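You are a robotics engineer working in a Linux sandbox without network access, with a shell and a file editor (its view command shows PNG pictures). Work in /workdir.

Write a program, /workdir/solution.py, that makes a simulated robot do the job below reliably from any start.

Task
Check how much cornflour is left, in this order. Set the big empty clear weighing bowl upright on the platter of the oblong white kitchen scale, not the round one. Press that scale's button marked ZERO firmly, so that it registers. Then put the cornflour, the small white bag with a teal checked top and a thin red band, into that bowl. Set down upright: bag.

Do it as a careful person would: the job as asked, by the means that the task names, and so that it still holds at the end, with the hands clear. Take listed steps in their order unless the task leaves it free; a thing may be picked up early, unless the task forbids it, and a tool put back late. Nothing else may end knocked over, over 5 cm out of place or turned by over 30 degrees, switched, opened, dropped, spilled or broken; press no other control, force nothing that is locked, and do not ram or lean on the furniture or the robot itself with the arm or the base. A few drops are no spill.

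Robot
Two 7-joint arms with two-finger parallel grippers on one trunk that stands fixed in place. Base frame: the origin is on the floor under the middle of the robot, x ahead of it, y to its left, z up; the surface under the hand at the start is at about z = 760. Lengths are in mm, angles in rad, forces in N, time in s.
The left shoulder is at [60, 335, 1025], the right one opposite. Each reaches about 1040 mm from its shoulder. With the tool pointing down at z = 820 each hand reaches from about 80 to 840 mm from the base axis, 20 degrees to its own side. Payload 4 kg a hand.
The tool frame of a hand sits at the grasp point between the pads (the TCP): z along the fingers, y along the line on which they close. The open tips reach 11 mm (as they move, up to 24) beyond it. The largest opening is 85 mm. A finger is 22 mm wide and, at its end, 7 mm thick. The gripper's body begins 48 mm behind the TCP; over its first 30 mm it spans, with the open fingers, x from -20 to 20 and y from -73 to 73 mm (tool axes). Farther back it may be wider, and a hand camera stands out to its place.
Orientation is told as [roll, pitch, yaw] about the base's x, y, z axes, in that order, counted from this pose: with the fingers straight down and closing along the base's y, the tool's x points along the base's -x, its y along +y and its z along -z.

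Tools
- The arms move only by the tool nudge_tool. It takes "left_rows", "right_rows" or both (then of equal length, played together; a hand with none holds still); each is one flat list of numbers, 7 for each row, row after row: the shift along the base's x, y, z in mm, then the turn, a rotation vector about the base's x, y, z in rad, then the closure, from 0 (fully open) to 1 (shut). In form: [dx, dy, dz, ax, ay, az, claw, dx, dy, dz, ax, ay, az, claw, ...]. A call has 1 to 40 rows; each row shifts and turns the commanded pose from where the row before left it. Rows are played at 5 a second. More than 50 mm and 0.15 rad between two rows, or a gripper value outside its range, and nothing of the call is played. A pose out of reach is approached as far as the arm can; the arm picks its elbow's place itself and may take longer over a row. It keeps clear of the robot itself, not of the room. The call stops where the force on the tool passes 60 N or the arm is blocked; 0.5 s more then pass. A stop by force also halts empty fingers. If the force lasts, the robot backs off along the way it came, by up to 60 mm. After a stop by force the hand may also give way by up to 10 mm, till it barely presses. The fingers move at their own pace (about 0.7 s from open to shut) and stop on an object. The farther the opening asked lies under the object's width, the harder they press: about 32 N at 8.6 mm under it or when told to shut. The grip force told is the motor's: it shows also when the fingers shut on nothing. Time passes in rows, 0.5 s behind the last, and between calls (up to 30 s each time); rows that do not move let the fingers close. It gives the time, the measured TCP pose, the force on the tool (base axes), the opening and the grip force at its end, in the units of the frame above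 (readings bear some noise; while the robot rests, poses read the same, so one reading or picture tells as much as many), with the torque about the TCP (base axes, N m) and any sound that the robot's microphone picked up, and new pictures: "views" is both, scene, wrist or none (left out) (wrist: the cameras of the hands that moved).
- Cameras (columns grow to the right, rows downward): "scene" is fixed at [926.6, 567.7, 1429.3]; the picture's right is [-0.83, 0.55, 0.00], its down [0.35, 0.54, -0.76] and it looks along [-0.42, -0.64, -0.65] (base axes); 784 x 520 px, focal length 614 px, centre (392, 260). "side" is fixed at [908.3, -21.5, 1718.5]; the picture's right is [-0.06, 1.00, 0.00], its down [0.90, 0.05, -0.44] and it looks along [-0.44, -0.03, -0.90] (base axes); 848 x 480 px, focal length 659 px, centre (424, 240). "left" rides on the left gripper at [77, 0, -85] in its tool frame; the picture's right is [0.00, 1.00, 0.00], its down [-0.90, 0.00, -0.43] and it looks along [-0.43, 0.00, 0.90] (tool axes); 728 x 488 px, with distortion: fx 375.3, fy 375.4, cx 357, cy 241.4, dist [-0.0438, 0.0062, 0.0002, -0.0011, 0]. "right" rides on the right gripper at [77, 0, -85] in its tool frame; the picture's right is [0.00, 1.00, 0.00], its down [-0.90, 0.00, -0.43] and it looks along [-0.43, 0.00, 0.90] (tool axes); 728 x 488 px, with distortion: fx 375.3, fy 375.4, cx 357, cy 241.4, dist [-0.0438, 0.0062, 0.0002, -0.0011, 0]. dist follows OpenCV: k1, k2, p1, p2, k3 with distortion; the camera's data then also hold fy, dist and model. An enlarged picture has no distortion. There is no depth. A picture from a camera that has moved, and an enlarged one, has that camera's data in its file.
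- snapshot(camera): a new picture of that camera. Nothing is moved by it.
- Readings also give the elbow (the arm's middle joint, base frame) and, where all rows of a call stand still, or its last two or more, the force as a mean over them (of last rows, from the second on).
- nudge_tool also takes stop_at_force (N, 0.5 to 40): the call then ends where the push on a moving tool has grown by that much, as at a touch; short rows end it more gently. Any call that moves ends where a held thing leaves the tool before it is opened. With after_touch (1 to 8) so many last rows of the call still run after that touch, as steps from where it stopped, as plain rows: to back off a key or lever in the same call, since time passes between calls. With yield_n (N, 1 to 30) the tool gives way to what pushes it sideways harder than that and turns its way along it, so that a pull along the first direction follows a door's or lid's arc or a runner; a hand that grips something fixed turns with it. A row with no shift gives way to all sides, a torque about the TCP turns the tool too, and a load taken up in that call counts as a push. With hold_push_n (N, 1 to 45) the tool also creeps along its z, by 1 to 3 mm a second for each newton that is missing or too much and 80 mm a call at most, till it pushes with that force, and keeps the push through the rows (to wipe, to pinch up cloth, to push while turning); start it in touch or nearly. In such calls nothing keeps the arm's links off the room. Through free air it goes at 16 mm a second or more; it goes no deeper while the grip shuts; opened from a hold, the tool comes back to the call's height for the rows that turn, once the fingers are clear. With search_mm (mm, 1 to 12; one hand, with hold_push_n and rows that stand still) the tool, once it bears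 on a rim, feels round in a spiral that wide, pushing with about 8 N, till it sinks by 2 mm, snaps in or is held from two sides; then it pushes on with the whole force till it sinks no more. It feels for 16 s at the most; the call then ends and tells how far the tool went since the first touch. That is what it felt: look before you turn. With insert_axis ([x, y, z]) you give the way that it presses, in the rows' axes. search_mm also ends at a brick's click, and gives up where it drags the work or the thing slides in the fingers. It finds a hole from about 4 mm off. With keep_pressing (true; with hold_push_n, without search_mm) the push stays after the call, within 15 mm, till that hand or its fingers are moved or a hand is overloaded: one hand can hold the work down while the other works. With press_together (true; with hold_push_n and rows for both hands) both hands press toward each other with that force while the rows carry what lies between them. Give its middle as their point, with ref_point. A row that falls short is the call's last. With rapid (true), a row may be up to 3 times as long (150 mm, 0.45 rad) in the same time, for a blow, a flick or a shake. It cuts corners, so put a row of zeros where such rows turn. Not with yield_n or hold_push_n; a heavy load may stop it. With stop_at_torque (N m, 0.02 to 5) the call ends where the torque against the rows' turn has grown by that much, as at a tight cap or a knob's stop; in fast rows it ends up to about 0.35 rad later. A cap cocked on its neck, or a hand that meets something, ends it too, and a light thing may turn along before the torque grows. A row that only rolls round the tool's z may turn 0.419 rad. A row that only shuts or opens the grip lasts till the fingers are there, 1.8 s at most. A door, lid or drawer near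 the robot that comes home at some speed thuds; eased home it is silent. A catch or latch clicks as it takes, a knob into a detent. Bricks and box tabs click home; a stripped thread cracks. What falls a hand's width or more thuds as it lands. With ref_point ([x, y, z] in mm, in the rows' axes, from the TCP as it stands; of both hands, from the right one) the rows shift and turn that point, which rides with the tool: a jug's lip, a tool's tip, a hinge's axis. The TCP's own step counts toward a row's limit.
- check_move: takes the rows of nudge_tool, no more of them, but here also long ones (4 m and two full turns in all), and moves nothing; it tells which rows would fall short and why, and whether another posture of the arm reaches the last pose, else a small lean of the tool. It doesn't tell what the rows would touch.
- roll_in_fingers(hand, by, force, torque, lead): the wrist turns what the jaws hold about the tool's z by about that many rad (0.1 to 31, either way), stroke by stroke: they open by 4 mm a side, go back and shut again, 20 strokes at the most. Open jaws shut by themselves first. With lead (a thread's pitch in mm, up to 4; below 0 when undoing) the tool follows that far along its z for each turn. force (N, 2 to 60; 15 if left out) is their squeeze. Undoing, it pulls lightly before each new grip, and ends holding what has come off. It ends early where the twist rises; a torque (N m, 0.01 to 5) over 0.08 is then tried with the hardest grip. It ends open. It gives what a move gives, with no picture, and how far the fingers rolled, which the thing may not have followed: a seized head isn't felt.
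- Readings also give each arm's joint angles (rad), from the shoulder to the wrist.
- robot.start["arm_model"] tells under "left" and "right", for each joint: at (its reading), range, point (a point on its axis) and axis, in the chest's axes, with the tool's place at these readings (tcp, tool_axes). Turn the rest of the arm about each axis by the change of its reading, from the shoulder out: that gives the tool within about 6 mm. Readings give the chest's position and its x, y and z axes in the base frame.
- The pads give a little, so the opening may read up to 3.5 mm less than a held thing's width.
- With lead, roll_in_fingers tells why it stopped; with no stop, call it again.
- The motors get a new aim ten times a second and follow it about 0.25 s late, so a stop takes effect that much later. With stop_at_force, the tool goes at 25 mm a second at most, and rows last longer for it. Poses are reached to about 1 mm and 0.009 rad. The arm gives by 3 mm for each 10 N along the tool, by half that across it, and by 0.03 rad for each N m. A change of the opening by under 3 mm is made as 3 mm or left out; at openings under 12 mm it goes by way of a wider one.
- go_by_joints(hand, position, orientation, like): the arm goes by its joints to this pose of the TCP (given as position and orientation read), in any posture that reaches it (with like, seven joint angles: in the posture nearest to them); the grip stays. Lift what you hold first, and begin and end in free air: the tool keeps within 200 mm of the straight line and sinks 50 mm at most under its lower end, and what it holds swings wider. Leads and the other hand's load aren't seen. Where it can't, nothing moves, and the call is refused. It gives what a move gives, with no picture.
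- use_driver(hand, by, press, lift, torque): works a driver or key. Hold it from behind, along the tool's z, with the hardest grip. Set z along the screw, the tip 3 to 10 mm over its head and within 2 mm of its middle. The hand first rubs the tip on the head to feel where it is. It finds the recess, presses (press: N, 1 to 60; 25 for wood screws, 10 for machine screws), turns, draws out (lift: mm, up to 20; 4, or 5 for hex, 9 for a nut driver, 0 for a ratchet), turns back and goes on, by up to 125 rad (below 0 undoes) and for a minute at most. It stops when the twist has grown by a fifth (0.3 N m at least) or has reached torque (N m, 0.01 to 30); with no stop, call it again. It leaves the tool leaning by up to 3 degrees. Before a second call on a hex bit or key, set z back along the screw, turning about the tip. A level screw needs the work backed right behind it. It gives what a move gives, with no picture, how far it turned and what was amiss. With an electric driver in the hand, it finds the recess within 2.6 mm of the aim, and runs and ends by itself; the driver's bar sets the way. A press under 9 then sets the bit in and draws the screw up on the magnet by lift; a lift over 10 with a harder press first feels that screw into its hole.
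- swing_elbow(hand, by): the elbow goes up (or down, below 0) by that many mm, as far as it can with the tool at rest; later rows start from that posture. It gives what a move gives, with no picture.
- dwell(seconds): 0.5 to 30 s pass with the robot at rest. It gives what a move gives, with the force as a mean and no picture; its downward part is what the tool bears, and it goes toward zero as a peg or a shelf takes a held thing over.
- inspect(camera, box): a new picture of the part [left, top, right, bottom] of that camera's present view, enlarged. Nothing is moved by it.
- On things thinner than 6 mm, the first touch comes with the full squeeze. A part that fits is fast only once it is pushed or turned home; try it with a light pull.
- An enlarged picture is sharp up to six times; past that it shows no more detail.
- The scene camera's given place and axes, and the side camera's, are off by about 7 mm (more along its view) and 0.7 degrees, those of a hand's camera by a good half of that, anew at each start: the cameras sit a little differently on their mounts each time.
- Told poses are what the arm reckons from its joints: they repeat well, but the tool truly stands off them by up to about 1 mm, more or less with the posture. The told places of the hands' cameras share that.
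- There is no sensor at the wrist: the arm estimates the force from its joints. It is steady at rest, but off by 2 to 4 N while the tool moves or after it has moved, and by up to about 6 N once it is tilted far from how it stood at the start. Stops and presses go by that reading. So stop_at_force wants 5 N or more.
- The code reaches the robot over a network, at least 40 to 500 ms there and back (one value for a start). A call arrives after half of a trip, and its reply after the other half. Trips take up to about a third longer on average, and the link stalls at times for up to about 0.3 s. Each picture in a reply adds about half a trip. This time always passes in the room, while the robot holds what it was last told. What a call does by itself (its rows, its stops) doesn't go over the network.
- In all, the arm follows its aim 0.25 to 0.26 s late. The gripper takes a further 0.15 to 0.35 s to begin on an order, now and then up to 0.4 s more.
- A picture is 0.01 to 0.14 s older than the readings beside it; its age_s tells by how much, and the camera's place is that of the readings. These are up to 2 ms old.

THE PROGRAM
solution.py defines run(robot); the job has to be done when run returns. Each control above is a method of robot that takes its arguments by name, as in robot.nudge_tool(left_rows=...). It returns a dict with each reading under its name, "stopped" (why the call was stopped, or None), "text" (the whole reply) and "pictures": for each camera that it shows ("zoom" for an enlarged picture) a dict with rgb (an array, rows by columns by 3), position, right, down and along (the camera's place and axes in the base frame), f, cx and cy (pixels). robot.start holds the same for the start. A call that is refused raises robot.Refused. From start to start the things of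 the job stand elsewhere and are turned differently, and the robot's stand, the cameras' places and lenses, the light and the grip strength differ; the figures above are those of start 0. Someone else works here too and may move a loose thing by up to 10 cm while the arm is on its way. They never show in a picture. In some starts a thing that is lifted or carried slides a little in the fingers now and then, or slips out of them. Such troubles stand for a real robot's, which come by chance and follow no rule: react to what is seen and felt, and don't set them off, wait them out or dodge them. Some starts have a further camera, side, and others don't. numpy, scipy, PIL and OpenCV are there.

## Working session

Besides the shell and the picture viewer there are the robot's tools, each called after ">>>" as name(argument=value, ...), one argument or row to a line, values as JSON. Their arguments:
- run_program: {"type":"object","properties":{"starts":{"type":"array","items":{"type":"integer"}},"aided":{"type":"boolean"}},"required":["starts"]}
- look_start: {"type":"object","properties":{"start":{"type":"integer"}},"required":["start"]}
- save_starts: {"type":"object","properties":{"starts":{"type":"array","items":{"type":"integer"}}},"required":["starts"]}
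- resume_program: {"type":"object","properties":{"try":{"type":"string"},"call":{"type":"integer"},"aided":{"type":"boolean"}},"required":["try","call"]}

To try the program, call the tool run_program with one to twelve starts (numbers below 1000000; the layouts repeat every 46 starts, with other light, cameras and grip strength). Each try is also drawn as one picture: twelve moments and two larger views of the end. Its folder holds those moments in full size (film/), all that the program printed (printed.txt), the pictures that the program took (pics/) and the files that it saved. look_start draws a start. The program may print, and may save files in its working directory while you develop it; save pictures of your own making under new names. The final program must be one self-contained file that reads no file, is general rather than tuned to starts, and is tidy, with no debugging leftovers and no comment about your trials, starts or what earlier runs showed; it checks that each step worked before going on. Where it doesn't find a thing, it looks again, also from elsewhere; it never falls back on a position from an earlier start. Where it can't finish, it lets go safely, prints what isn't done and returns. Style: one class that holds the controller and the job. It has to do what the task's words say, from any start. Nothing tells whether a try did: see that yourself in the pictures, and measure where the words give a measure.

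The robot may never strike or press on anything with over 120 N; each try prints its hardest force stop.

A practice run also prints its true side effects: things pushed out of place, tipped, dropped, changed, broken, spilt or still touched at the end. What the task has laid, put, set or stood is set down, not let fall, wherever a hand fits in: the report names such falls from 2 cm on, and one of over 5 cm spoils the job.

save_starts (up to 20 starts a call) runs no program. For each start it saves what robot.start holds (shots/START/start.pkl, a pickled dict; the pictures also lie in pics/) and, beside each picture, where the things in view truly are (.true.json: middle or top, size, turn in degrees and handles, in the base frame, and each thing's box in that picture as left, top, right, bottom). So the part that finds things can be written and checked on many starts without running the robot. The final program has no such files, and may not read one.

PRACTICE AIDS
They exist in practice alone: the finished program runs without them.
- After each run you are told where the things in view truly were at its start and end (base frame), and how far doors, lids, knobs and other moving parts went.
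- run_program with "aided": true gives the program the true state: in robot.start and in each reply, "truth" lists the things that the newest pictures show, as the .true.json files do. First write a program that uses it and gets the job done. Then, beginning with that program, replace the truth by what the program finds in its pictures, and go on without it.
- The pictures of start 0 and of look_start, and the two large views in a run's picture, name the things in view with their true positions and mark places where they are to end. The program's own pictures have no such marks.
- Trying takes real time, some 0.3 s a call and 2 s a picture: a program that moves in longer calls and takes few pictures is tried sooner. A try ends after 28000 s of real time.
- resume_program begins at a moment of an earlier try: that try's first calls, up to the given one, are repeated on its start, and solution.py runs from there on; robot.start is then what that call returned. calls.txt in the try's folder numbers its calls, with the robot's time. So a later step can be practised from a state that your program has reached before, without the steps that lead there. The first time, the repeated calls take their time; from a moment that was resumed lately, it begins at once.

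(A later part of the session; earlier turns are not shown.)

View /workdir/runs/011_start101/film.png

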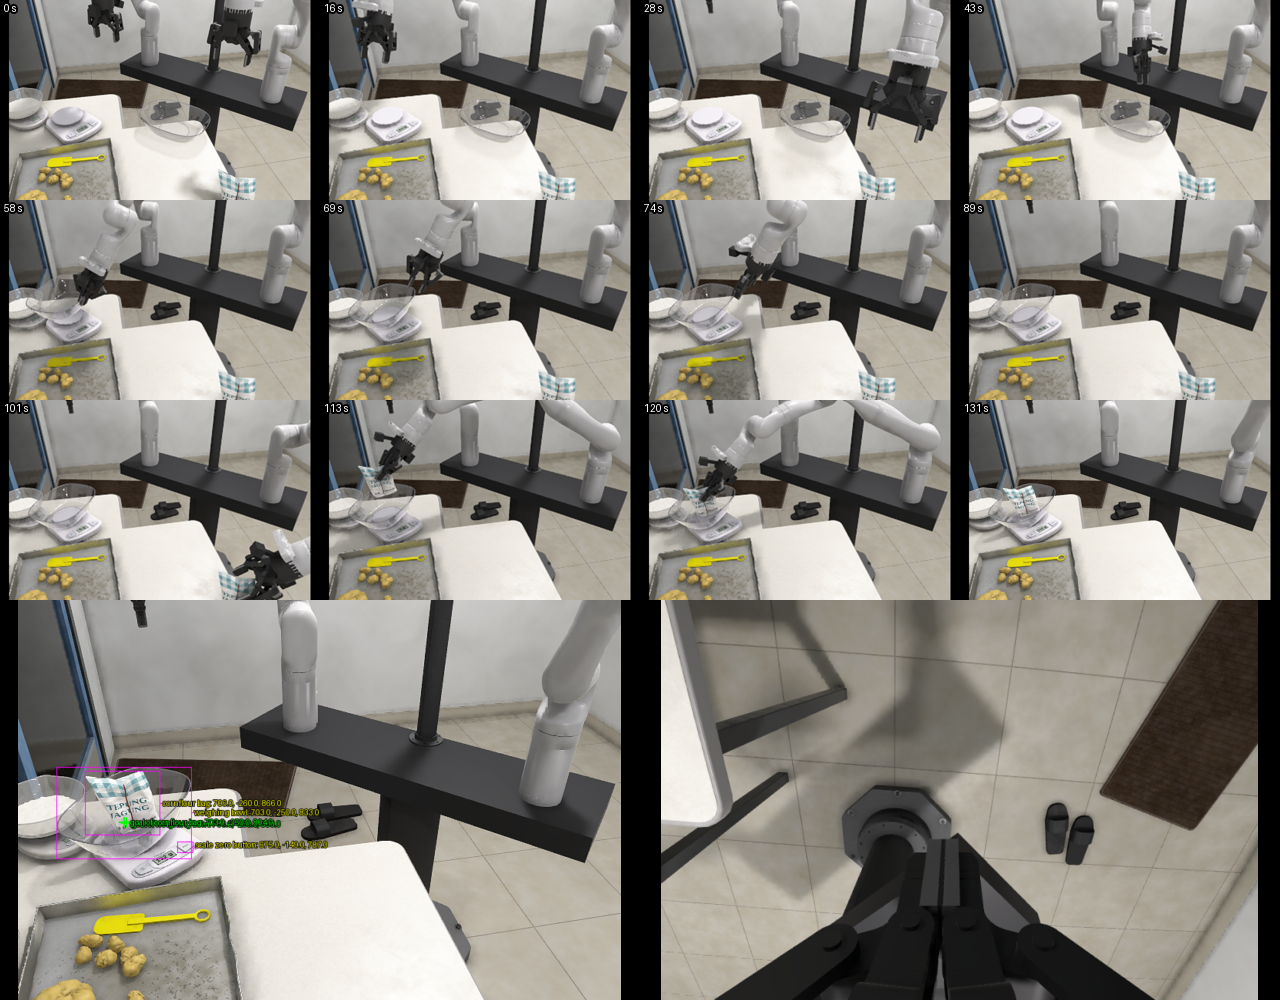

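```bash
cd /workdir; wc dev/main.py; cat dev/main.py
```

```text
  785  4506 36174 dev/main.py
"""Weighs the cornflour: bowl onto the oblong scale, press ZERO, bag upright into the bowl.

Lengths are in mm and angles in rad, in the base frame.
A hand's pose is [x, y, z, heading, roll, pitch]: heading is where its camera side faces,
and with a positive pitch the fingers point that way too.
A thing's place is [x, y, z, yaw], z being the level that it stands on.
A model is an array of (point, direction) pairs in the thing's own frame.
"""
import itertools

import cv2
import numpy as np
from scipy import fft
from scipy.spatial.transform import Rotation

rad = np.radians
norm = np.linalg.norm

SIDE = {'left': 1, 'right': -1}
SHOULDER = {hand: np.array([60.0, 335.0 * side, 1025.0]) for hand, side in SIDE.items()}
TABLE = 760.0
PLATTER = TABLE + 40
CRUISE = TABLE + 230
WRIST = 309.5
CAMERA_AT = np.array([77.0, 0.0, -85.0])
CAMERA_ALONG = np.array([-0.431, 0.0, 0.902])
FINGERTIP = np.array([-9.0, 0.0, 24.0])
HAND_HULL = np.array([(x * sx, y * sy, z) for sx in (1, -1) for sy in (1, -1) for x, y, z in (
    (11, 35, 20), (20, 60, -20), (20, 73, -55), (56, 25, -80), (40, 40, -130))] + [(96, 0, -100)])
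WORK_AREA = np.array([[150.0, -750.0], [1000.0, 850.0]])
LOOKOUTS = [(500, 250), (700, -250), (800, 300), (450, -100), (550, 550), (450, -450)]

ZERO_KEY = np.array([96.0, 41.0, 29.0])
BOWL_HEIGHT = 65.0
BOWL_FLOOR = 4.0
BOWL_WALLS = [(123.0, rad(32)), (90.0, rad(24.5))]
BAG_NECK = np.array([0.0, 3.0, 70.0])
BAG_TWIST = rad(-8)
# Closure of the fingers on the way in, holding, and letting go.
CLOSURES = {'bowl': (0.45, 1.0, 0.6), 'bag': (0.0, 0.87, 0.1)}
# Match that counts anywhere, and match that confirms an expected place.
MATCHES = {'scale': (0.38, 0.22), 'bowl': (0.37, 0.22), 'bag': (0.76, 0.65)}


# ---------------------------------------------------------------- geometry

def wrap(angle, period=2 * np.pi):
    return (angle + period / 2) % period - period / 2


def bearing(vector):
    return np.arctan2(vector[1], vector[0])


def turned(vector, angle):
    return Rotation.from_rotvec([0, 0, angle]).apply(np.array(vector, float))


def gap(a, b):
    return norm(a[:2] - b[:2])


def pose(point, heading, roll=0.0, pitch=0.0):
    return np.r_[point, heading, roll, pitch].astype(float)


def frame(p):
    return Rotation.from_euler('ZXY', [p[3], p[4], -p[5]]).as_matrix() * [1, -1, -1]


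def back(p, distance):
    return np.r_[p[:3] - distance * frame(p)[:, 2], p[3:]]


def up(p, height):
    return p + [0, 0, height, 0, 0, 0]


def raised(p):
    return back(p, max(0.0, CRUISE - p[2]) / max(0.5, -frame(p)[2, 2]))


def moved_along(p, place, point, turn):
    """The pose p, after the thing at place has gone to point and turned."""
    return pose(point[:3] + turned(p[:3] - place[:3], turn), p[3] + turn, *p[4:])


def carry_path(grasp, place, target, turn, level):
    """Straight up to level, then across to above the target, turning on the way."""
    return [moved_along(grasp, place, np.r_[place[:2] + share * (target[:2] - place[:2]), level],
                        turn * min(1.0, 1.2 * share)) for share in np.linspace(0, 1, 7)]


def placed(places, model):
    places = np.atleast_2d(places)
    turn = Rotation.from_euler('z', -places[:, 3:]).as_matrix()
    return model[:, 0] @ turn + places[:, None, :3], model[:, 1] @ turn


# ---------------------------------------------------------------- shapes

def trace(corners, step):
    """Points and tangents along a line."""
    corners = np.array(corners, float)
    run = np.r_[0, np.cumsum(norm(np.diff(corners, axis=0), axis=1))]
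    marks = np.linspace(0, run[-1], round(run[-1] / step) + 1)
    points = np.column_stack([np.interp(marks, run, column) for column in corners.T])
    steps = np.diff(points, axis=0)
    return np.stack([points[:-1] + steps / 2, steps / norm(steps, axis=1)[:, None]], 1)


def loop(corners, z, step):
    return trace([(x, y, z) for x, y in [*corners, corners[0]]], step)


def oval(a, b, power=2.0):
    angle = np.linspace(0, 2 * np.pi, 120, endpoint=False)
    way = np.c_[np.cos(angle), np.sin(angle)]
    return way * [a, b] / (np.abs(way) ** power).sum(1, keepdims=True) ** (1 / power)


def pad_edges():
    """Edges of the open fingers, in the tool frame."""
    edges = [((9.2, 43.5, 11), (9.2, 48.3, 11), 0.6), ((-8, 42.5, 11), (8, 42.5, 11), 1.2),
             ((-10.3, 42.5, 8), (-10.3, 42.5, -24), 2), ((11, 49.3, 8), (11, 49.3, -25.8), 2),
             ((11, 44.3, 8), (11, 44.3, -25.8), 2), ((11, 44.3, -25.8), (11, 49.3, -25.8), 0.6)]
    return np.vstack([trace(np.array([a, b]) * [1, side, 1], step)
                      for side in (1, -1) for a, b, step in edges])


def scale_outline():
    """Platter, panel, display, both keys and housing; x runs from the platter to the panel."""
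    axis = np.array([0, -2.9])
    key = np.array([(82.2, 33.7), (110.4, 33.7), (105.5, 55.4), (87, 55.4)])
    display = np.array([(86.5, -19.8), (105.5, -19.8), (105.5, 19.8), (86.5, 19.8)])
    flank = np.array([(123, 2), (121, 37), (115, 62), (108, 73), (96, 77), (-25, 72), (-45, 64),
                      (-56, 50), (-60, 17)])
    return np.vstack([
        loop(oval(55.7, 55.7), 39, 3), loop(oval(20.7, 63, 2.8) + axis + [96, 0], 29, 3),
        loop(display + axis, 29, 2), loop(key + axis, 29, 2), loop(key * [1, -1] + axis, 29, 2),
        loop(np.vstack([flank, flank[::-1] * [1, -1]]) + [0, -1.7], 20, 6)])


def bowl_outline():
    """Rim and foot ring; x runs along the bowl."""
    return np.vstack([loop(oval(123.2, 90.2, 2.9), 64, 4), loop(oval(53, 53), 2, 5)])


def bag_top():
    """The checked top as patches, each with its outward area; x runs from the tall corner on."""
    seam = [(-50, 21, 123), (-24, 18, 112), (-5, 8, 102), (17, 9, 102), (46, 4, 100)]
    front = [(-44, 0, 90), (-20, -8, 80), (2, -10, 70), (21, -20, 77), (46, -11, 74)]
    rear = [(-43, 22, 92), (-19, 27, 83), (2, 14, 73), (22, 10, 74), (40, 4, 74)]
    rings = [front + rear[::-1] + front[:1], seam + seam[::-1] + seam[:1]]
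    marks = np.linspace(0, 10, 41)
    low, high = [np.column_stack([np.interp(marks, range(11), column) for column in zip(*ring)])
                 for ring in rings]
    net = np.linspace(low, high, 7)
    a, b, c, d = net[:-1, :-1], net[:-1, 1:], net[1:, 1:], net[1:, :-1]
    return np.stack([(a + b + c + d) / 4, np.cross(b - d, c - a) / 2], 2).reshape(-1, 2, 3)


PADS = pad_edges()
OUTLINES = {'scale': (scale_outline(), rad(np.arange(0, 360, 5))),
            'bowl': (bowl_outline(), rad(np.arange(0, 180, 6)))}
BAG = bag_top()


# ---------------------------------------------------------------- pictures

def camera_axes(view):
    return np.array([view['right'], view['down'], view['along']])


def pixels(view, points):
    local = np.float32(points - view['position']) @ np.float32(camera_axes(view).T)
    depth = np.maximum(local[..., 2], 1)
    x, y = local[..., 0] / depth, local[..., 1] / depth
    if view.get('dist') is not None:
        k1, k2, p1, p2, k3 = map(float, view['dist'])
        r2 = np.minimum(x * x + y * y, 4)
        k = 1 + r2 * (k1 + r2 * (k2 + r2 * k3))
        x, y = (x * k + 2 * p1 * x * y + p2 * (r2 + 2 * x * x),
                y * k + 2 * p2 * x * y + p1 * (r2 + 2 * y * y))
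    return (np.float32(view['cx'] - 0.5 + view['f'] * x),
            np.float32(view['cy'] - 0.5 + view.get('fy', view['f']) * y))


def on_level(view, pixel, z):
    """Where the ray through a pixel comes down to the height z."""
    lens = np.array([[view['f'], 0, view['cx']], [0, view.get('fy', view['f']), view['cy']], [0, 0, 1]])
    x, y = cv2.undistortPoints(np.array([[pixel]], float) + 0.5, lens, view.get('dist'))[0, 0]
    ray = np.array([x, y, 1]) @ camera_axes(view)
    return view['position'] + ray * (z - view['position'][2]) / min(ray[2], -1e-3)


def sample(image, where):
    return cv2.remap(image, *where, cv2.INTER_LINEAR)


def blur(image, sigma):
    return cv2.GaussianBlur(np.float32(image), (0, 0), sigma)


def morph(mask, operation, size):
    return cv2.morphologyEx(mask, operation, cv2.getStructuringElement(cv2.MORPH_ELLIPSE, (size, size)))


def climb(score, start, spread, count=200):
    """Maximises a score over batches of trials by the cross-entropy method."""
    random = np.random.default_rng(0)
    best = mean = np.array(start, float)
    cover = np.diag(np.square(spread, dtype=float))
    for _ in range(6):
        trials = np.vstack([best, random.multivariate_normal(mean, cover, count)])
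        scores = score(trials)
        top = trials[np.argsort(-scores)[:count // 10]]
        cover = 0.75 * np.cov(top.T) + 0.15 * (top - mean).T @ (top - mean) / len(top) + 0.1 * cover
        best, mean = top[0], top.mean(0)
    return best, scores.max()


def shade(view):
    return np.log(np.float32(view['rgb']).mean(2) + 25)


def edge_field(gray, faint=0.012):
    """Edge directions as doubled angles, so that light and dark sides count alike."""
    gray = blur(gray, 0.8)
    gx, gy = cv2.Scharr(gray, -1, 1, 0) / 32, cv2.Scharr(gray, -1, 0, 1) / 32
    return np.dstack([gx * gx - gy * gy, 2 * gx * gy]) / (gx * gx + gy * gy + faint ** 2)[..., None]


def edge_match(view, field, points, tangents):
    u, v = pixels(view, points)
    du, dv = np.subtract(pixels(view, points + tangents), (u, v))
    edge = sample(field, (u, v))
    return ((edge[..., 0] * (dv * dv - du * du) - edge[..., 1] * 2 * du * dv)
            / (du * du + dv * dv + 1e-6)).mean(1)


def mount_error(view, tcp, axes):
    """How far a hand's camera is off its told place, in its own axes, judged by the open fingers."""
    field = edge_field(shade(view), 0.03)
    points, tangents = tcp + PADS[:, 0] @ axes.T, PADS[:, 1] @ axes.T

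    def scorer(sigma):
        soft = blur(field, sigma)
        return lambda shifts: edge_match(view, soft, points - (shifts @ camera_axes(view))[:, None], tangents)

    shifts = np.mgrid[-14:14.1:1.4, -12:12.1:1.2, -20:20.1:2].reshape(3, -1).T
    return climb(scorer(1.2), shifts[scorer(3)(shifts).argmax()], [1.2] * 3)


def scan_outline(name, views, area, z, count, cell=3.0):
    """The likeliest places of an outline in an area, by correlation on the planes of its lines."""
    model, yaws = OUTLINES[name]
    origin, end = area + np.array([[-1], [1]]) * (np.abs(model[:, 0, :2]).max() + 20)
    columns, rows = [fft.next_fast_len(int(n)) for n in (end - origin) / cell]
    fine = origin + (np.dstack(np.mgrid[:2 * rows, :2 * columns][::-1]) - 0.5) * cell / 2
    heights = np.unique(model[:, 0, 2])

    def spectrum(view, height):
        gray = shade(view)
        u, v = pixels(view, np.dstack([fine, np.full(fine.shape[:2], z + height)]))
        inside = (u > 3) & (u < gray.shape[1] - 4) & (v > 3) & (v < gray.shape[0] - 4)
        field = blur(edge_field(sample(gray, (u, v))) * inside[..., None], 1.2)
        field = cv2.resize(field, (columns, rows), interpolation=cv2.INTER_AREA)
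        return fft.fft2(field[..., 0] + 1j * field[..., 1])

    spectra = [np.array([spectrum(view, height) for height in heights]) for view in views]
    best, best_yaw = np.zeros((rows, columns)), np.zeros((rows, columns))
    for yaw in yaws:
        (points,), (tangents,) = placed([0, 0, 0, yaw], model)
        stencil = np.zeros((len(heights), rows, columns), np.complex64)
        column, row = np.round(points[:, :2].T / cell).astype(int)
        np.add.at(stencil, (np.searchsorted(heights, model[:, 0, 2]), row, column),
                  -(tangents[:, 0] + 1j * tangents[:, 1]) ** 2)
        stencil = fft.fft2(stencil).conj()
        total = 0
        for view, seen in zip(views, spectra):
            match = np.maximum(fft.ifft2((seen * stencil).sum(0)).real, 0) ** 2
            slack = 2 * round(view['doubt'] / cell) + 1
            total = total + morph(match, cv2.MORPH_DILATE, slack) + 0.1 * match
        best_yaw[total > best] = yaw
        best = np.maximum(best, total)
    spots = origin + np.dstack(np.mgrid[:rows, :columns][::-1]) * cell
    best[((spots < area[0]) | (spots > area[1])).any(2)] = -1
    found = []
    for _ in range(count):
        peak = np.unravel_index(best.argmax(), best.shape)
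        found.append(np.r_[spots[peak], z, best_yaw[peak]])
        best[norm(spots - spots[peak], axis=2) < 40] = -1
    return found


def fit_outline(name, view, near, reach=130):
    """Best place of an outline within reach of near, and how well it matches."""
    model = OUTLINES[name][0]
    field = edge_field(shade(view))
    coarse, fine = [blur(field, sigma) for sigma in (3.5, 1.6)]
    fits = []
    for guess in scan_outline(name, [view], near[:2] + [[-reach], [reach]], near[2], 3):
        guess, _ = climb(lambda p: edge_match(view, coarse, *placed(p, model)), guess, [4, 4, 0, 0.04])
        fits.append(climb(lambda p: edge_match(view, fine, *placed(p, model)), guess, [1, 1, 0, 0.01]))
    return max(fits, key=lambda fit: fit[1])


def colours(rgb, white):
    """Per pixel: lightness, how much it has the hue of the bag's checks, and how vivid it is."""
    soft = blur(rgb, 0.8)
    lightness, light = soft.mean(2) / white, np.log(soft + 12)
    tint = light - light.mean(2, keepdims=True)
    tint -= np.median(tint[lightness >= np.percentile(lightness, 60)], 0)
    red, green, blue = tint.transpose(2, 0, 1)
    teal = green - red - 1.5 * np.abs(blue - green - 0.3 * (green - red))
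    return lightness, teal * (lightness > 0.3), np.ptp(tint, axis=2)


def white_level(view):
    return np.percentile(view['rgb'].mean(2), 90)


def close_up(view, point, reach=100, cell=1.25):
    """A view aimed at a point, with masks of pale teal checks, of unhidden and of vivid parts."""
    ray = point - view['position']
    along = ray / norm(ray)
    right = np.cross(view['down'], along)
    right /= norm(right)
    down = np.cross(along, right)
    marks = np.arange(-reach + cell / 2, reach, cell)
    rgb = sample(view['rgb'], pixels(view, point + marks[:, None] * right + marks[:, None, None] * down))
    lightness, teal, vivid = colours(rgb, white_level(view))
    _, parts = cv2.connectedComponents(morph(np.uint8(teal > 0.024), cv2.MORPH_OPEN, 4))
    checks = np.zeros(teal.shape, np.uint8)
    for label in np.setdiff1d(parts[teal > 0.09], 0):
        part = parts == label
        if np.median(lightness[part]) > 0.42 and np.percentile(teal[part], 80) < 0.26:
            checks[part] = 1
    checks = morph(checks, cv2.MORPH_CLOSE, 15)
    hidden = (lightness < 0.3) & ((vivid < 0.25) | (lightness < 0.05))
    return dict(position=view['position'], right=right, down=down, along=along, f=norm(ray) / cell,
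                cx=reach / cell, cy=reach / cell, checks=blur(checks, 1.5), clear=blur(1 - 0.7 * hidden, 1.5),
                vivid=blur((vivid > 0.3) & ~hidden & (checks == 0), 7))


def teal_spots(view, z):
    """Where teal patches of about the bag's size would be, if they are at the height z."""
    teal = colours(view['rgb'], white_level(view))[1]
    _, _, stats, middles = cv2.connectedComponentsWithStats(morph(np.uint8(teal > 0.08), cv2.MORPH_CLOSE, 15))
< truncated lines 353-490 >
...   if norm(here[:3] - goal[:3]) < 30 and np.abs(here[3:] - goal[3:]).max() < 0.3:
            ways = [[goal]]
        else:
            ways = [[raised(here), *via, raised(goal), goal] for via in ([], [self.rest(hand)])]
        return next((way for way in ways if self.reaches(hand, *way, *onward)), None)

    # ---- seeing

    def corrected(self, camera, view):
        """The view with its camera's place put right, as far as that is known."""
        if camera in SIDE and camera not in self.offset and self.state[camera + '_grip_width'] > 84:
            shift, match = mount_error(view, *self.reading(camera))
            if match > 0.55:
                self.offset[camera] = shift
        if camera not in self.offset:
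            return dict(view, doubt=6 if camera in SIDE else 15)
        return dict(view, position=view['position'] + self.offset[camera] @ camera_axes(view), doubt=5)

    def picture(self, camera):
        return self.corrected(camera, self.robot.snapshot(camera=camera)['pictures'][camera])

    def align_fixed_cameras(self):
        """Shifts the fixed cameras so that they show the scale where a hand's camera measured it."""
        for camera, view in zip(self.robot.start['pictures'], self.first_views):
            if camera in self.fixed:
                place, match = fit_outline('scale', view, self.at['scale'], reach=50)
                if match > MATCHES['scale'][0]:
                    self.offset[camera] = camera_axes(view) @ (self.at['scale'] - place)[:3]

    def look_at(self, point, distance=320):
        """Brings the camera of the handier hand above a point, and returns that hand."""
        options = []
        for hand, pitch, swing in itertools.product(SIDE, rad([25, 45, 60, 5]), rad([0, 40, -40])):
            p = pose([0, 0, 0], bearing(point - SHOULDER[hand]) + swing, 0, pitch)
            p[:3] = point - frame(p) @ (CAMERA_AT + distance * CAMERA_ALONG + [-30, 0, 0])
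            p = self.unwound(hand, p)
            cost = self.strain(hand, p) + 2 * abs(pitch - rad(25)) + abs(swing) + gap(p, self.tool(hand)) / 1000
            options.append((cost, hand, p))
        for cost, hand, p in sorted(options, key=lambda option: option[0])[:6]:
            way = np.isfinite(cost) and self.route(hand, p)
            if way:
                self.claw[hand] = 0.0
                self.move(hand, *way)
                return hand
        return None

    def sight(self, name, hand, near=None, others=False):
        """Measures a thing near where it is expected; the fixed cameras may help the hand's."""
        near = self.at[name] if near is None else near
        sure, likely = MATCHES[name]
        for camera in [hand] + [camera for camera in self.fixed if others and camera in self.offset]:
            view = self.picture(camera)
            fits = fit_bag(view, near[2], near) if name == 'bag' else [fit_outline(name, view, near)]
            for place, match in fits[:1]:
                if match > sure or (match > likely and name in self.at and gap(place, self.at[name]) < 8):
                    self.at[name] = place
                    return True
        return False

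    def surveys(self):
        """Ever new pictures of the table: as things are, with the arms aside, then from the hands."""
        if self.first_views:
            yield self.first_views
        for hand in SIDE:
            self.park(hand)
        yield [self.picture(camera) for camera in self.fixed]
        for x, y in LOOKOUTS:
            hand = self.look_at(np.array([x, y, TABLE]), distance=430)
            if hand:
                yield [self.picture(hand)]

    def find(self, name):
        """Searches the table for a thing and confirms it from close by."""
        self.at.pop(name, None)
        for views in self.surveys():
            if name == 'bag':
                fits = sorted((fit for view in views for fit in fit_bag(view, TABLE)), key=lambda fit: -fit[1])
                guesses = [place for place, match in fits if match > 0.5]
            else:
                guesses = scan_outline(name, views, WORK_AREA, TABLE, 2)
            for guess in guesses[:2]:
                hand = self.look_at(guess[:3] + [0, 0, 50])
                if hand and self.sight(name, hand, guess):
                    return
        raise RuntimeError(f'the {name} is nowhere to be seen')

    # ---- planning

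    def key_point(self):
        scale = self.at['scale']
        return scale[:3] + turned(ZERO_KEY, scale[3])

    def target(self, name):
        """Where the middle of a thing's base belongs."""
        if name == 'bowl':
            return np.r_[self.at['scale'][:2], PLATTER]
        return self.at['bowl'][:3] + [0, 0, BOWL_FLOOR]

    def bowl_plans(self):
        """Ways to pinch the bowl's wall and set the bowl down with a long side towards ZERO."""
        bowl, bag, target = self.at['bowl'], self.at['bag'], self.target('bowl')
        to_key = bearing(self.key_point() - target)
        passes_bag = norm(np.linspace(bowl[:2], target[:2], 20) - bag[:2], axis=1).min() < 215
        level = TABLE + 150 if passes_bag else PLATTER + 38
        for hand, wall, flip, pitch in itertools.product(SIDE, range(4), (1, -1), rad([0, 15, -15, 30, -30])):
            side, (radius, slope), long_side = bowl[3] + wall * np.pi / 2, BOWL_WALLS[wall % 2], wall % 2
            point = bowl[:3] + turned([radius - 16 * np.sin(slope), 0, BOWL_HEIGHT - 16 * np.cos(slope)], side)
            grasp = self.unwound(hand, pose(point, side - flip * np.pi / 2, -flip * slope, pitch))
            hull = np.vstack([p[:3] + HAND_HULL @ frame(p).T for p in (grasp, back(grasp, 40))])
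            room = norm(hull[hull[:, 2] < TABLE + 135, :2] - bag[:2], axis=1).min() - 55
            ends = [to_key] if long_side else [to_key + np.pi / 2, to_key - np.pi / 2]
            for end, laps in itertools.product(ends, (0, 1, -1)):
                turn = wrap(end - side) + laps * 2 * np.pi
                if room > 5 and abs(turn) < 4:
                    path = carry_path(grasp, bowl, target, turn, level)
                    cost = self.strain(hand, back(grasp, 110), grasp, *path, back(path[-1], 90))
                    cost += 2 * abs(pitch) + abs(turn) / 2 + 3 * (1 - long_side) + max(0, 45 - room) / 15
                    yield cost, hand, grasp, turn, level

    def bag_plans(self):
        """Ways to pinch the bag under its checked top and stand it in the bowl, best lengthwise."""
        bag, bowl, target = self.at['bag'], self.at['bowl'], self.target('bag')
        level = bowl[2] + BOWL_HEIGHT + 25
        neck, axis = bag[:3] + turned(BAG_NECK, bag[3]), bag[3] + BAG_TWIST
        top = placed(bag, BAG)[0][0] - neck
        skews = rad([0, 10, -10, 20, -20, 30, -30, 38, -38, 45, -45])
        for hand, end, skew, pitch in itertools.product(SIDE, (0, np.pi), skews, rad([0, 15, 25, 35, 42, 48, -15, -25])):
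            grasp = pose(neck, axis + end + skew, 0, pitch)
            local = top @ frame(grasp)
            shallower = max(0.0, -local[np.abs(local[:, 0]) < 26, 2].min() - 39)
            grasp = back(grasp, shallower)
            grasp[:3] -= frame(grasp)[:, 1] * shallower * np.sin(pitch) * np.tan(skew)
            grasp = self.unwound(hand, grasp)
            cost = self.strain(hand, grasp, back(grasp, 110))
            cost += 2 * abs(pitch) + (skew / 0.2) ** 2 + (pitch < 0) + shallower / 20
            if np.isfinite(cost):
                endings = []
                for heading in rad(np.arange(-180, 180, 12)):
                    last = self.unwound(hand, moved_along(grasp, bag, target, heading - grasp[3]))
                    turn = last[3] - grasp[3]
                    endings.append((self.strain(hand, last, up(last, 85)) + abs(np.sin(heading - bowl[3]))
                                    + 0.3 * abs(turn), turn))
                extra, turn = min(endings)
                path = carry_path(grasp, bag, target, turn, level)
                yield cost + extra + 0.2 * self.strain(hand, *path), hand, grasp, turn, level

    def take_aim(self, name):
        """Picks the easiest plan that the arm can follow, and brings the hand above its grasp."""
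        plans = self.bowl_plans() if name == 'bowl' else self.bag_plans()
        plans = [(cost + 0.1 * abs(grasp[3] - self.tool(hand)[3]), hand, grasp, turn, level)
                 for cost, hand, grasp, turn, level in plans if np.isfinite(cost)]
        for _, hand, grasp, turn, level in sorted(plans, key=lambda plan: plan[0])[:40]:
            path = carry_path(grasp, self.at[name], self.target(name), turn, level)
            way = self.route(hand, back(grasp, 110), grasp, *path)
            if way:
                self.claw[hand] = CLOSURES[name][0]
                if self.move(hand, *way):
                    return hand, grasp, turn, level
        raise RuntimeError(f'no arm can carry the {name} to its place')

    # ---- handling

    def holds(self, name, hand):
        if name == 'bowl':
            return 1.2 < self.state[hand + '_grip_width'] < 9
        return self.state[hand + '_finger_force'] > 3 and self.state[hand + '_grip_width'] > 11.5

    def close_in(self, name, hand, grasp):
        """Goes down to the grasp by sight. Returns the grasp reached, or None if the thing has gone."""
        for distance in (110, 45, 0):
            if distance < 110 and not self.move(hand, back(grasp, distance), step=20):
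                return None
            was = self.at[name]
            if not self.sight(name, hand):
                if distance == 0:
                    break
                del self.at[name]
                return None
            turn = wrap(self.at[name][3] - was[3], np.pi if name == 'bowl' else 2 * np.pi)
            if gap(self.at[name], was) > 12 or abs(turn) > 0.2:
                return None
            if distance == 0:
                self.at[name] = was
            else:
                grasp = moved_along(grasp, was, self.at[name], turn)
        return grasp

    def withdraw(self, hand):
        self.move(hand, back(self.tool(hand), 110), step=25)

    def set_down(self, name, hand, last):
        """Lowers what the hand holds until it stands, lets go and draws back."""
        self.move(hand, up(last, 32), step=15)
        self.move(hand, up(last, -5 if name == 'bowl' else -1), step=4, stop_at_force=6)
        self.grip(hand, CLOSURES[name][2])
        self.withdraw(hand)

    def transfer(self, name):
        """One try at carrying a thing to its target. Tells with which hand it got there, if it did."""
        hand, planned, turn, level = self.take_aim(name)
        grasp = self.close_in(name, hand, planned)
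        if grasp is None:
            self.move(hand, back(planned, 110), step=25)
            return None
        place, turn = self.at.pop(name), turn + planned[3] - grasp[3]
        self.grip(hand, CLOSURES[name][1])
        path = carry_path(grasp, place, self.target(name), turn, level)
        arrived = (self.holds(name, hand) and self.move(hand, path[0], step=20)
                   and self.holds(name, hand) and self.move(hand, *path[1:], step=30, turn=0.12))
        if arrived and self.holds(name, hand):
            self.sight('scale' if name == 'bowl' else 'bowl', hand, others=True)
            last = moved_along(grasp, place, self.target(name), turn)
            arrived = self.move(hand, pose(np.r_[last[:2], path[-1][2]], *last[3:]), step=20)
        if not self.holds(name, hand):
            self.grip(hand, CLOSURES[name][0])
            self.withdraw(hand)
        elif arrived:
            self.set_down(name, hand, last)
            return hand
        else:
            nearest = np.argmin([gap(p, self.tool(hand)) for p in path])
            self.move(hand, *path[nearest::-1], step=30, turn=0.12)
            self.set_down(name, hand, grasp)
        return None

    def deliver(self, name, tolerance):
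        """Carries a thing until it is seen standing on its target."""
        for _ in range(7):
            if name not in self.at:
                self.find(name)
            hand = self.transfer(name)
            if hand:
                expected = np.r_[self.target(name), 0]
                if not self.sight(name, hand, expected):
                    self.sight(name, self.look_at(expected[:3] + [0, 0, 50]) or hand, expected, others=True)
                if name in self.at and gap(self.at[name], self.target(name)) < tolerance:
                    return
        raise RuntimeError(f'the {name} did not come to stand in its place')

    def key_pose(self, hand):
        """The shut fingers on ZERO, leaning away from the bowl's rim."""
        key = self.key_point()
        p = pose(key, bearing(self.at['scale'][:3] - key), 0, rad(30))
        p[:3] -= frame(p) @ FINGERTIP
        return self.unwound(hand, p)

    def press_zero(self):
        """Presses ZERO, deeper each time, until it clicks."""
        hand = min(SIDE, key=lambda hand: gap(self.key_point(), SHOULDER[hand]))
        for depth in (7, 8, 9, 11):
            key = self.key_pose(hand)
            way = self.route(hand, up(back(key, 130), 20), up(back(key, 50), 12), up(key, -depth))
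            if not way:
                raise RuntimeError('the ZERO key is out of reach')
            self.claw[hand] = 0.0
            self.move(hand, *way)
            if not self.sight('scale', hand):
                self.find('scale')
                continue
            key = self.key_pose(hand)
            self.claw[hand] = 1.0
            clicked = False
            if self.move(hand, up(back(key, 130), 20), up(back(key, 50), 12), up(key, 12), step=20):
                self.move(hand, up(key, 3), step=5)
                self.move(hand, up(key, -depth), up(key, -depth), step=2.5)
                clicked = 'click' in str(self.state.get('heard'))
            self.move(hand, up(key, 14), up(back(key, 130), 20), step=25)
            if clicked:
                return
        raise RuntimeError('the ZERO key did not click')

    # ---- the job

    def prepare(self):
        self.find('scale')
        self.align_fixed_cameras()
        self.find('bag')
        self.find('bowl')
        self.first_views = None

    def run(self):
        steps = [('find the scale, the bowl and the cornflour', self.prepare),
                 ('set the bowl on the platter', lambda: self.deliver('bowl', 14)),
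                 ('press ZERO', self.press_zero),
                 ('stand the cornflour in the bowl', lambda: self.deliver('bag', 45))]
        try:
            while steps:
                steps[0][1]()
                del steps[0]
            print('Done: the cornflour stands in the bowl on the zeroed scale.')
        except (RuntimeError, self.robot.Refused) as trouble:
            print(f'Stopped, as {trouble}. Not done: ' + '; '.join(text for text, _ in steps) + '.')
        for hand in SIDE:
            self.park(hand)


def run(robot):
    Weighing(robot).run()
```

```bash
cd /workdir; cat dev/dbg.py; echo ------; cat dev/common.py; echo ------; cat dev/data.py; echo -----; cat dev/show.sh; ls; ls dev; ls tries 2>/dev/null
```

```text
# ======== development logging ========
import functools as _ft, time as _time, pickle as _pk
_LOG=open('log.txt','a',buffering=1);_DEPTH=[0];_N=[0]
def _fmt(x):
    if isinstance(x,np.ndarray):
        x=x.astype(float).copy()
        if x.ndim==1 and len(x) in(4,6):x[3:]=np.degrees(x[3:])
        return str(np.round(x).astype(int).tolist()).replace(' ','') if x.size<8 else 'arr'
    if isinstance(x,(float,np.floating)):return '%.2f'%x
    if isinstance(x,(list,tuple)):return '('+','.join(_fmt(y) for y in x[:4])+')'
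    if isinstance(x,dict):return 'view'
    return str(x)
def _wrapm(name,quiet=None):
    f=getattr(Weighing,name)
    @_ft.wraps(f)
    def g(self,*a,**k):
        if quiet is None:print('%4.0f'%self.state['time'],' '*_DEPTH[0]+name,*map(_fmt,a),file=_LOG)
        _DEPTH[0]+=1
        try:r=f(self,*a,**k)
        finally:_DEPTH[0]-=1
        t=quiet(self,r,*a) if quiet else (None if r is None else '-> '+_fmt(r))
        if t:print('%4.0f'%self.state['time'],' '*_DEPTH[0]+name,t,file=_LOG)
        return r
    setattr(Weighing,name,g)
for _n in('find','transfer','press_zero','set_down','stand_up'):
    if hasattr(Weighing,_n):_wrapm(_n)
_wrapm('take_aim',lambda s,r,*a:_fmt(r))
_wrapm('look_at',lambda s,r,*a:_fmt(a)+' '+str(r))
_wrapm('close_in',lambda s,r,*a:None if r is not None else 'GONE')
_wrapm('sight',lambda s,r,*a:None if r else 'NOT SEEN '+a[0])
_wrapm('reaches',lambda s,r,*a:None if r else 'no '+a[0])
_wrapm('move',lambda s,r,*a:(('HEARD %s F %s '%(s.state['heard'],s.state[a[0]+'_contact_force'])) if s.state.get('heard') else '')+('' if r else 'SHORT %s %s %s'%(a[0],_fmt(s.tool(a[0])-a[-1]),str(s.state['stopped'])[:60])))
_wrapm('grip',lambda s,r,*a:'%s %s w %s f %s'%(a[0],a[1],s.state[a[0]+'_grip_width'],s.state[a[0]+'_finger_force']))
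def _wrapf(name,show):
    f=globals()[name]
    def g(*a,**k):
        t=_time.process_time();r=f(*a,**k);print('    ',' '*_DEPTH[0]+show(r,*a),'%.1fs'%(_time.process_time()-t),file=_LOG);return r
    globals()[name]=g
_wrapf('fit_outline',lambda r,*a:a[0]+' '+a[1].get('cam','')+' '+_fmt(r))
_wrapf('fit_bag',lambda r,*a:'bag '+a[0].get('cam','')+' '+_fmt(r[:2]))
_wrapf('mount_error',lambda r,*a:'mount '+_fmt(r))
_corr=Weighing.corrected
def _c(self,camera,view):
    v=dict(_corr(self,camera,view),cam='%s#%d'%(camera,_N[0]))
    _pk.dump(dict(v,rgb=cv2.imencode('.png',v['rgb'])[1]),open('v%03d_%s.pkl'%(_N[0],camera),'wb'));_N[0]+=1
    return v
Weighing.corrected=_c
------
import pickle, json, glob, os, numpy as np, cv2
def load(s):
    return pickle.load(open(f'/workdir/shots/{s}/start.pkl','rb'))
def truth(s):
    T={}
    for f in sorted(glob.glob(f'/workdir/shots/{s}/pics/*.true.json')):
        for t in json.load(open(f))['things']:
            T.setdefault(t['name'],t)
    return T
def starts():
    return sorted(int(x) for x in os.listdir('/workdir/shots'))
def save(name,rgb):
    cv2.imwrite('/workdir/out/'+name,np.ascontiguousarray(rgb[...,::-1]) if rgb.ndim==3 else rgb)
def sheet(ims,cols,size=None):
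    if size is None: size=(ims[0].shape[1],ims[0].shape[0])
    ims=[cv2.resize(i,size,interpolation=cv2.INTER_AREA) for i in ims]
    while len(ims)%cols: ims.append(np.zeros_like(ims[0]))
    return np.vstack([np.hstack(ims[i:i+cols]) for i in range(0,len(ims),cols)])
def proj(p,X):
    X=np.asarray(X,float);d=X-p['position'];z=d@p['along'];x=d@p['right']/z;y=d@p['down']/z
    if p.get('dist') is not None:
        k1,k2,p1,p2,k3=p['dist'];r2=x*x+y*y;k=1+k1*r2+k2*r2*r2
        x,y=x*k+2*p1*x*y+p2*(r2+2*x*x),y*k+p1*(r2+2*y*y)+2*p2*x*y
    return np.stack([p['cx']+p['f']*x,p['cy']+p.get('fy',p['f'])*y],-1)
def rect(p,o,eu,ev,ur,vr,res,off=0.5):
    U,V=np.meshgrid(np.arange(ur[0],ur[1],res*np.sign(ur[1]-ur[0])),np.arange(vr[0],vr[1],res*np.sign(vr[1]-vr[0])))
    X=np.array(o)+U[...,None]*np.array(eu)+V[...,None]*np.array(ev)
    uv=(proj(p,X)-off).astype(np.float32)
    return cv2.remap(p['rgb'],uv[...,0],uv[...,1],cv2.INTER_CUBIC)
def grid(im,ur,vr,res,st=20):
    im=im.copy()
    for u in range(int(np.ceil(min(ur)/st))*st,int(max(ur)),st):
        x=int(abs(u-ur[0])/res);im[::3,min(x,im.shape[1]-1)]=(255,0,0);cv2.putText(im,str(u),(x+2,12),0,.4,(200,0,0),1)
    for v in range(int(np.ceil(min(vr)/st))*st,int(max(vr)),st):
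        y=int(abs(v-vr[0])/res);im[min(y,im.shape[0]-1),::3]=(255,0,0);cv2.putText(im,str(v),(2,y-2),0,.4,(200,0,0),1)
    return im
def PK(run,n): return pickle.load(open(glob.glob(f'/workdir/runs/{run:03d}_*/{n}.pkl')[0],'rb'))
def V(f):
    p=pickle.load(open(f,'rb'))
    if p['rgb'].ndim<3: p['rgb']=cv2.imdecode(p['rgb'],cv2.IMREAD_COLOR)
    return p
def VS(run,pat): return [V(f) for f in sorted(glob.glob(f'/workdir/runs/{run}/v*{pat}.pkl'))]
------
from common import *
from vis import *
RUNS=sorted(os.path.basename(r) for r in glob.glob('/workdir/runs/009_*')+glob.glob('/workdir/runs/010_*'))
def intool(p,st,h):
    R=Rot.from_euler('xyz',st[h+'_orientation']).as_matrix()*[-1,1,-1];t=np.array(st[h+'_position'])
    return dict(p,position=R.T@(p['position']-t),**{k:R.T@p[k] for k in('right','down','along')})
def axes(p): return np.array([p['right'],p['down'],p['along']])
try:CAL=pickle.load(open('/tmp/CAL.pkl','rb'))
except Exception:CAL={}
def cal(s,h):
    if (s,h) not in CAL:
        st=load(s);v=intool(st['pictures'][h],st,h);CAL[s,h]=axes(v)@calibrate(v)[0];pickle.dump(CAL,open('/tmp/CAL.pkl','wb'))
    return CAL[s,h]
def fixed(p,s,h): return dict(p,position=p['position']+cal(s,h)@axes(p)) if h in('left','right') else p
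def RV(run,tag,fix=True):
    s=int(run.split('start')[1]);return [fixed(p,s,p['cam']) if fix else p for p in VS(run,tag)]
def TR(p): return {t['name']:t for t in p['truth']}
def SV(s): return {c:dict(fixed(p,s,c),cam=c) for c,p in load(s)['pictures'].items()}
def draw(v,pts,K=2,col=(255,0,0),im=None):
    if im is None:im=cv2.resize(v['rgb'],None,fx=K,fy=K,interpolation=cv2.INTER_CUBIC)
    for x,y in zip(*pixels(v,pts.reshape(-1,3))):
        if abs(x)<5000 and abs(y)<5000:cv2.circle(im,(int((x+.5)*K),int((y+.5)*K)),1,col,-1)
    return im
def scale_true(T):
    return np.r_[T['scale platter']['top'][:2],760,rad(T['scale platter']['yaw']+216)]
def bowl_true(T):
    t=T['weighing bowl'];return np.r_[t['centre'][:2],t['foot_top_z'][0],rad(t['yaw'])]
-----
#!/bin/bash
for n in "$@"; do for d in /workdir/runs/$(printf %03d $n)_*; do echo "== $(basename $d)"; sed -e "s/\.0\b//g; s/'//g; s/centre: //; s/foot_top_z/z/" $d/log.txt | cut -c1-${W:-170}; done; done
dev
out
pics
runs
shots
solution.py
start0
a1.py
b1.py
b2.py
b3.py
b4.py
b5.py
b6.py
base.py
base2.py
common.py
data.py
dbg.py
e1.py
e2.py
e3.py
e4.py
e5.py
f1.py
f2.py
f3.py
f4.py
g1.py
m1.py
main.py
s1.py
s2.py
s3.py
show.sh
t1.py
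t2.py
t3.py
t4.py
t5.py
t6.py
vis.py
```

```bash
cd /workdir; sed -n 345,495p dev/main.py
```

```text
def teal_spots(view, z):
    """Where teal patches of about the bag's size would be, if they are at the height z."""
    teal = colours(view['rgb'], white_level(view))[1]
    _, _, stats, middles = cv2.connectedComponentsWithStats(morph(np.uint8(teal > 0.08), cv2.MORPH_CLOSE, 15))
    for area, middle in zip(stats[1:, cv2.CC_STAT_AREA], middles[1:]):
        point = on_level(view, middle, z)
        size = area * ((point - view['position']) @ view['along'] / view['f']) ** 2
        if 60 < size < 6000 and point[0] > 100 and min(gap(point, at) for at in SHOULDER.values()) < 970:
            yield point


def top_match(shot, points, areas):
    """Overlap of the model's checked top with the checks in a close-up, from 0 to 1."""
    ray = shot['position'] - points
    shown = np.maximum((ray * areas).sum(-1), 0) * shot['f'] ** 2 / (ray * ray).sum(-1) ** 1.5
    where, seen = pixels(shot, points), shot['checks'].sum()
    both = np.minimum((shown * sample(shot['checks'], where)).sum(1), seen)
    overlap = 2 * both / ((shown * sample(shot['clear'], where)).sum(1) + seen)
    return overlap - sample(shot['vivid'], where).mean(1)


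def fit_bag(view, z, near=None, reach=170):
    """Places of the bag that a view suggests, with their matches, the best first."""
    middle = BAG[:, 0].mean(0)
    fits, done = [], []
    for spot in teal_spots(view, z + middle[2]):
        if (near is not None and gap(spot, near) > reach) or any(gap(spot, other) < 30 for other in done):
            continue
        done.append(spot)
        shot = close_up(view, spot)
        if shot['checks'].sum() < 200:
            continue
        centre = on_level(shot, np.argwhere(shot['checks'] > 0.5).mean(0)[::-1], z + middle[2])

        def score(places):
            return top_match(shot, *placed(places, BAG))

        trials = np.array([[*(centre - turned(middle, yaw))[:2] + (dx, dy), z, yaw]
                           for yaw in rad(np.arange(0, 360, 10)) for dx in (-7, 0, 7) for dy in (-7, 0, 7)])
        scores = score(trials)
        first = trials[scores.argmax()]
        flipped = trials[np.where(np.cos(trials[:, 3] - first[3]) < 0, scores, -1).argmax()]
        fits.append(max((climb(score, trial, [5, 5, 0, 0.15], 100) for trial in (first, flipped)),
                        key=lambda fit: fit[1]))
    return sorted(fits, key=lambda fit: -fit[1])


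# ---------------------------------------------------------------- the robot and its job

class Weighing:
    """Drives both arms through the job. A step that cannot be done raises RuntimeError."""

    def __init__(self, robot):
        self.robot = robot
        self.state = robot.start
        self.claw = dict.fromkeys(SIDE, 0.0)
        self.fixed = [camera for camera in robot.start['pictures'] if camera not in SIDE]
        self.offset = {}
        self.at = {}
        self.first_views = [self.corrected(*item) for item in robot.start['pictures'].items()]

    # ---- moving

    def reading(self, hand):
        turn = Rotation.from_euler('xyz', self.state[hand + '_orientation'])
        return np.array(self.state[hand + '_position']), turn.as_matrix() * [-1, 1, -1]

    def tool(self, hand):
        """The hand's pose, with its heading counted as far round as the last joint has turned."""
        tcp, axes = self.reading(hand)
        heading, roll, lean = Rotation.from_matrix(axes * [1, -1, -1]).as_euler('ZXY')
        p = pose(tcp, heading, roll, -lean)
        wound = bearing(self.wrist(hand, p)) - SIDE[hand] * self.state[hand + '_joint angles'][6]
        p[3] = wound + wrap(heading - wound)
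        return p

    def wrist(self, hand, p):
        return back(p, WRIST)[:3] - SHOULDER[hand]

    def unwound(self, hand, p):
        """The same pose with the last joint least turned."""
        outward = bearing(self.wrist(hand, p))
        return pose(p[:3], outward + wrap(p[3] - outward), *p[4:])

    def strain(self, hand, *poses):
        """How near the worst of these poses comes to the arm's limits; infinite beyond them."""
        worst = 0.0
        for p in poses:
            wrist = self.wrist(hand, p)
            span, twist = norm(wrist), abs(p[3] - bearing(wrist))
            if not 270 < span < 728 or norm(wrist[:2]) < 150 or twist > 2.9:
                return np.inf
            worst = max(worst, (max(0, span - 660) / 45) ** 2 + (max(0, 380 - span) / 70) ** 2
                        + (max(0, twist - 1.8) / 0.7) ** 2)
        return worst

    def rows(self, hand, poses, step, turn):
        rows = []
        for a, b in zip([self.tool(hand), *poses], poses):
            count = np.ceil(max(norm(b[:3] - a[:3]) / step, np.abs(b[3:] - a[3:]).sum() / turn, 1))
            stages = np.linspace(a, b, int(count) + 1)
            for p, q in zip(stages, stages[1:]):
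                spin = Rotation.from_matrix(frame(q) @ frame(p).T).as_rotvec()
                rows.append([*(q[:3] - p[:3]), *spin, self.claw[hand]])
        return np.array(rows)

    def reaches(self, hand, *poses):
        rows = self.rows(hand, poses, 250, 0.7)
        try:
            reply = self.robot.check_move(**{hand + '_rows': rows.ravel().tolist()})
        except self.robot.Refused:
            return False
        return 'every row is in reach' in reply['text']

    def move(self, hand, *poses, step=45, turn=0.14, **options):
        """Goes straight from pose to pose, and tells whether the hand arrived."""
        rows = self.rows(hand, poses, step, turn)
        for first in range(0, len(rows), 40):
            self.state = self.robot.nudge_tool(
                **{hand + '_rows': rows[first:first + 40].ravel().tolist()}, **options)
            if self.state['stopped']:
                return False
        miss = np.abs(self.tool(hand) - poses[-1])
        return miss[:3].max() < 5 and miss[3:].max() < 0.05

    def grip(self, hand, closure):
        self.claw[hand] = closure
        self.state = self.robot.nudge_tool(**{hand + '_rows': [0, 0, 0, 0, 0, 0, closure] * 2})

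    def rest(self, hand):
        return self.unwound(hand, pose([330, SIDE[hand] * 590, 1060], SIDE[hand] * 0.7))

    def park(self, hand):
        here = self.tool(hand)
        if norm(here[:3] - self.rest(hand)[:3]) > 30:
            self.move(hand, raised(here), self.rest(hand))

    def route(self, hand, goal, *onward):
        """A way to goal above everything on the table, from which the arm can go on, or None."""
        self.park('left' if hand == 'right' else 'right')
        here = self.tool(hand)
        if norm(here[:3] - goal[:3]) < 30 and np.abs(here[3:] - goal[3:]).max() < 0.3:
            ways = [[goal]]
        else:
            ways = [[raised(here), *via, raised(goal), goal] for via in ([], [self.rest(hand)])]
        return next((way for way in ways if self.reaches(hand, *way, *onward)), None)

    # ---- seeing
```

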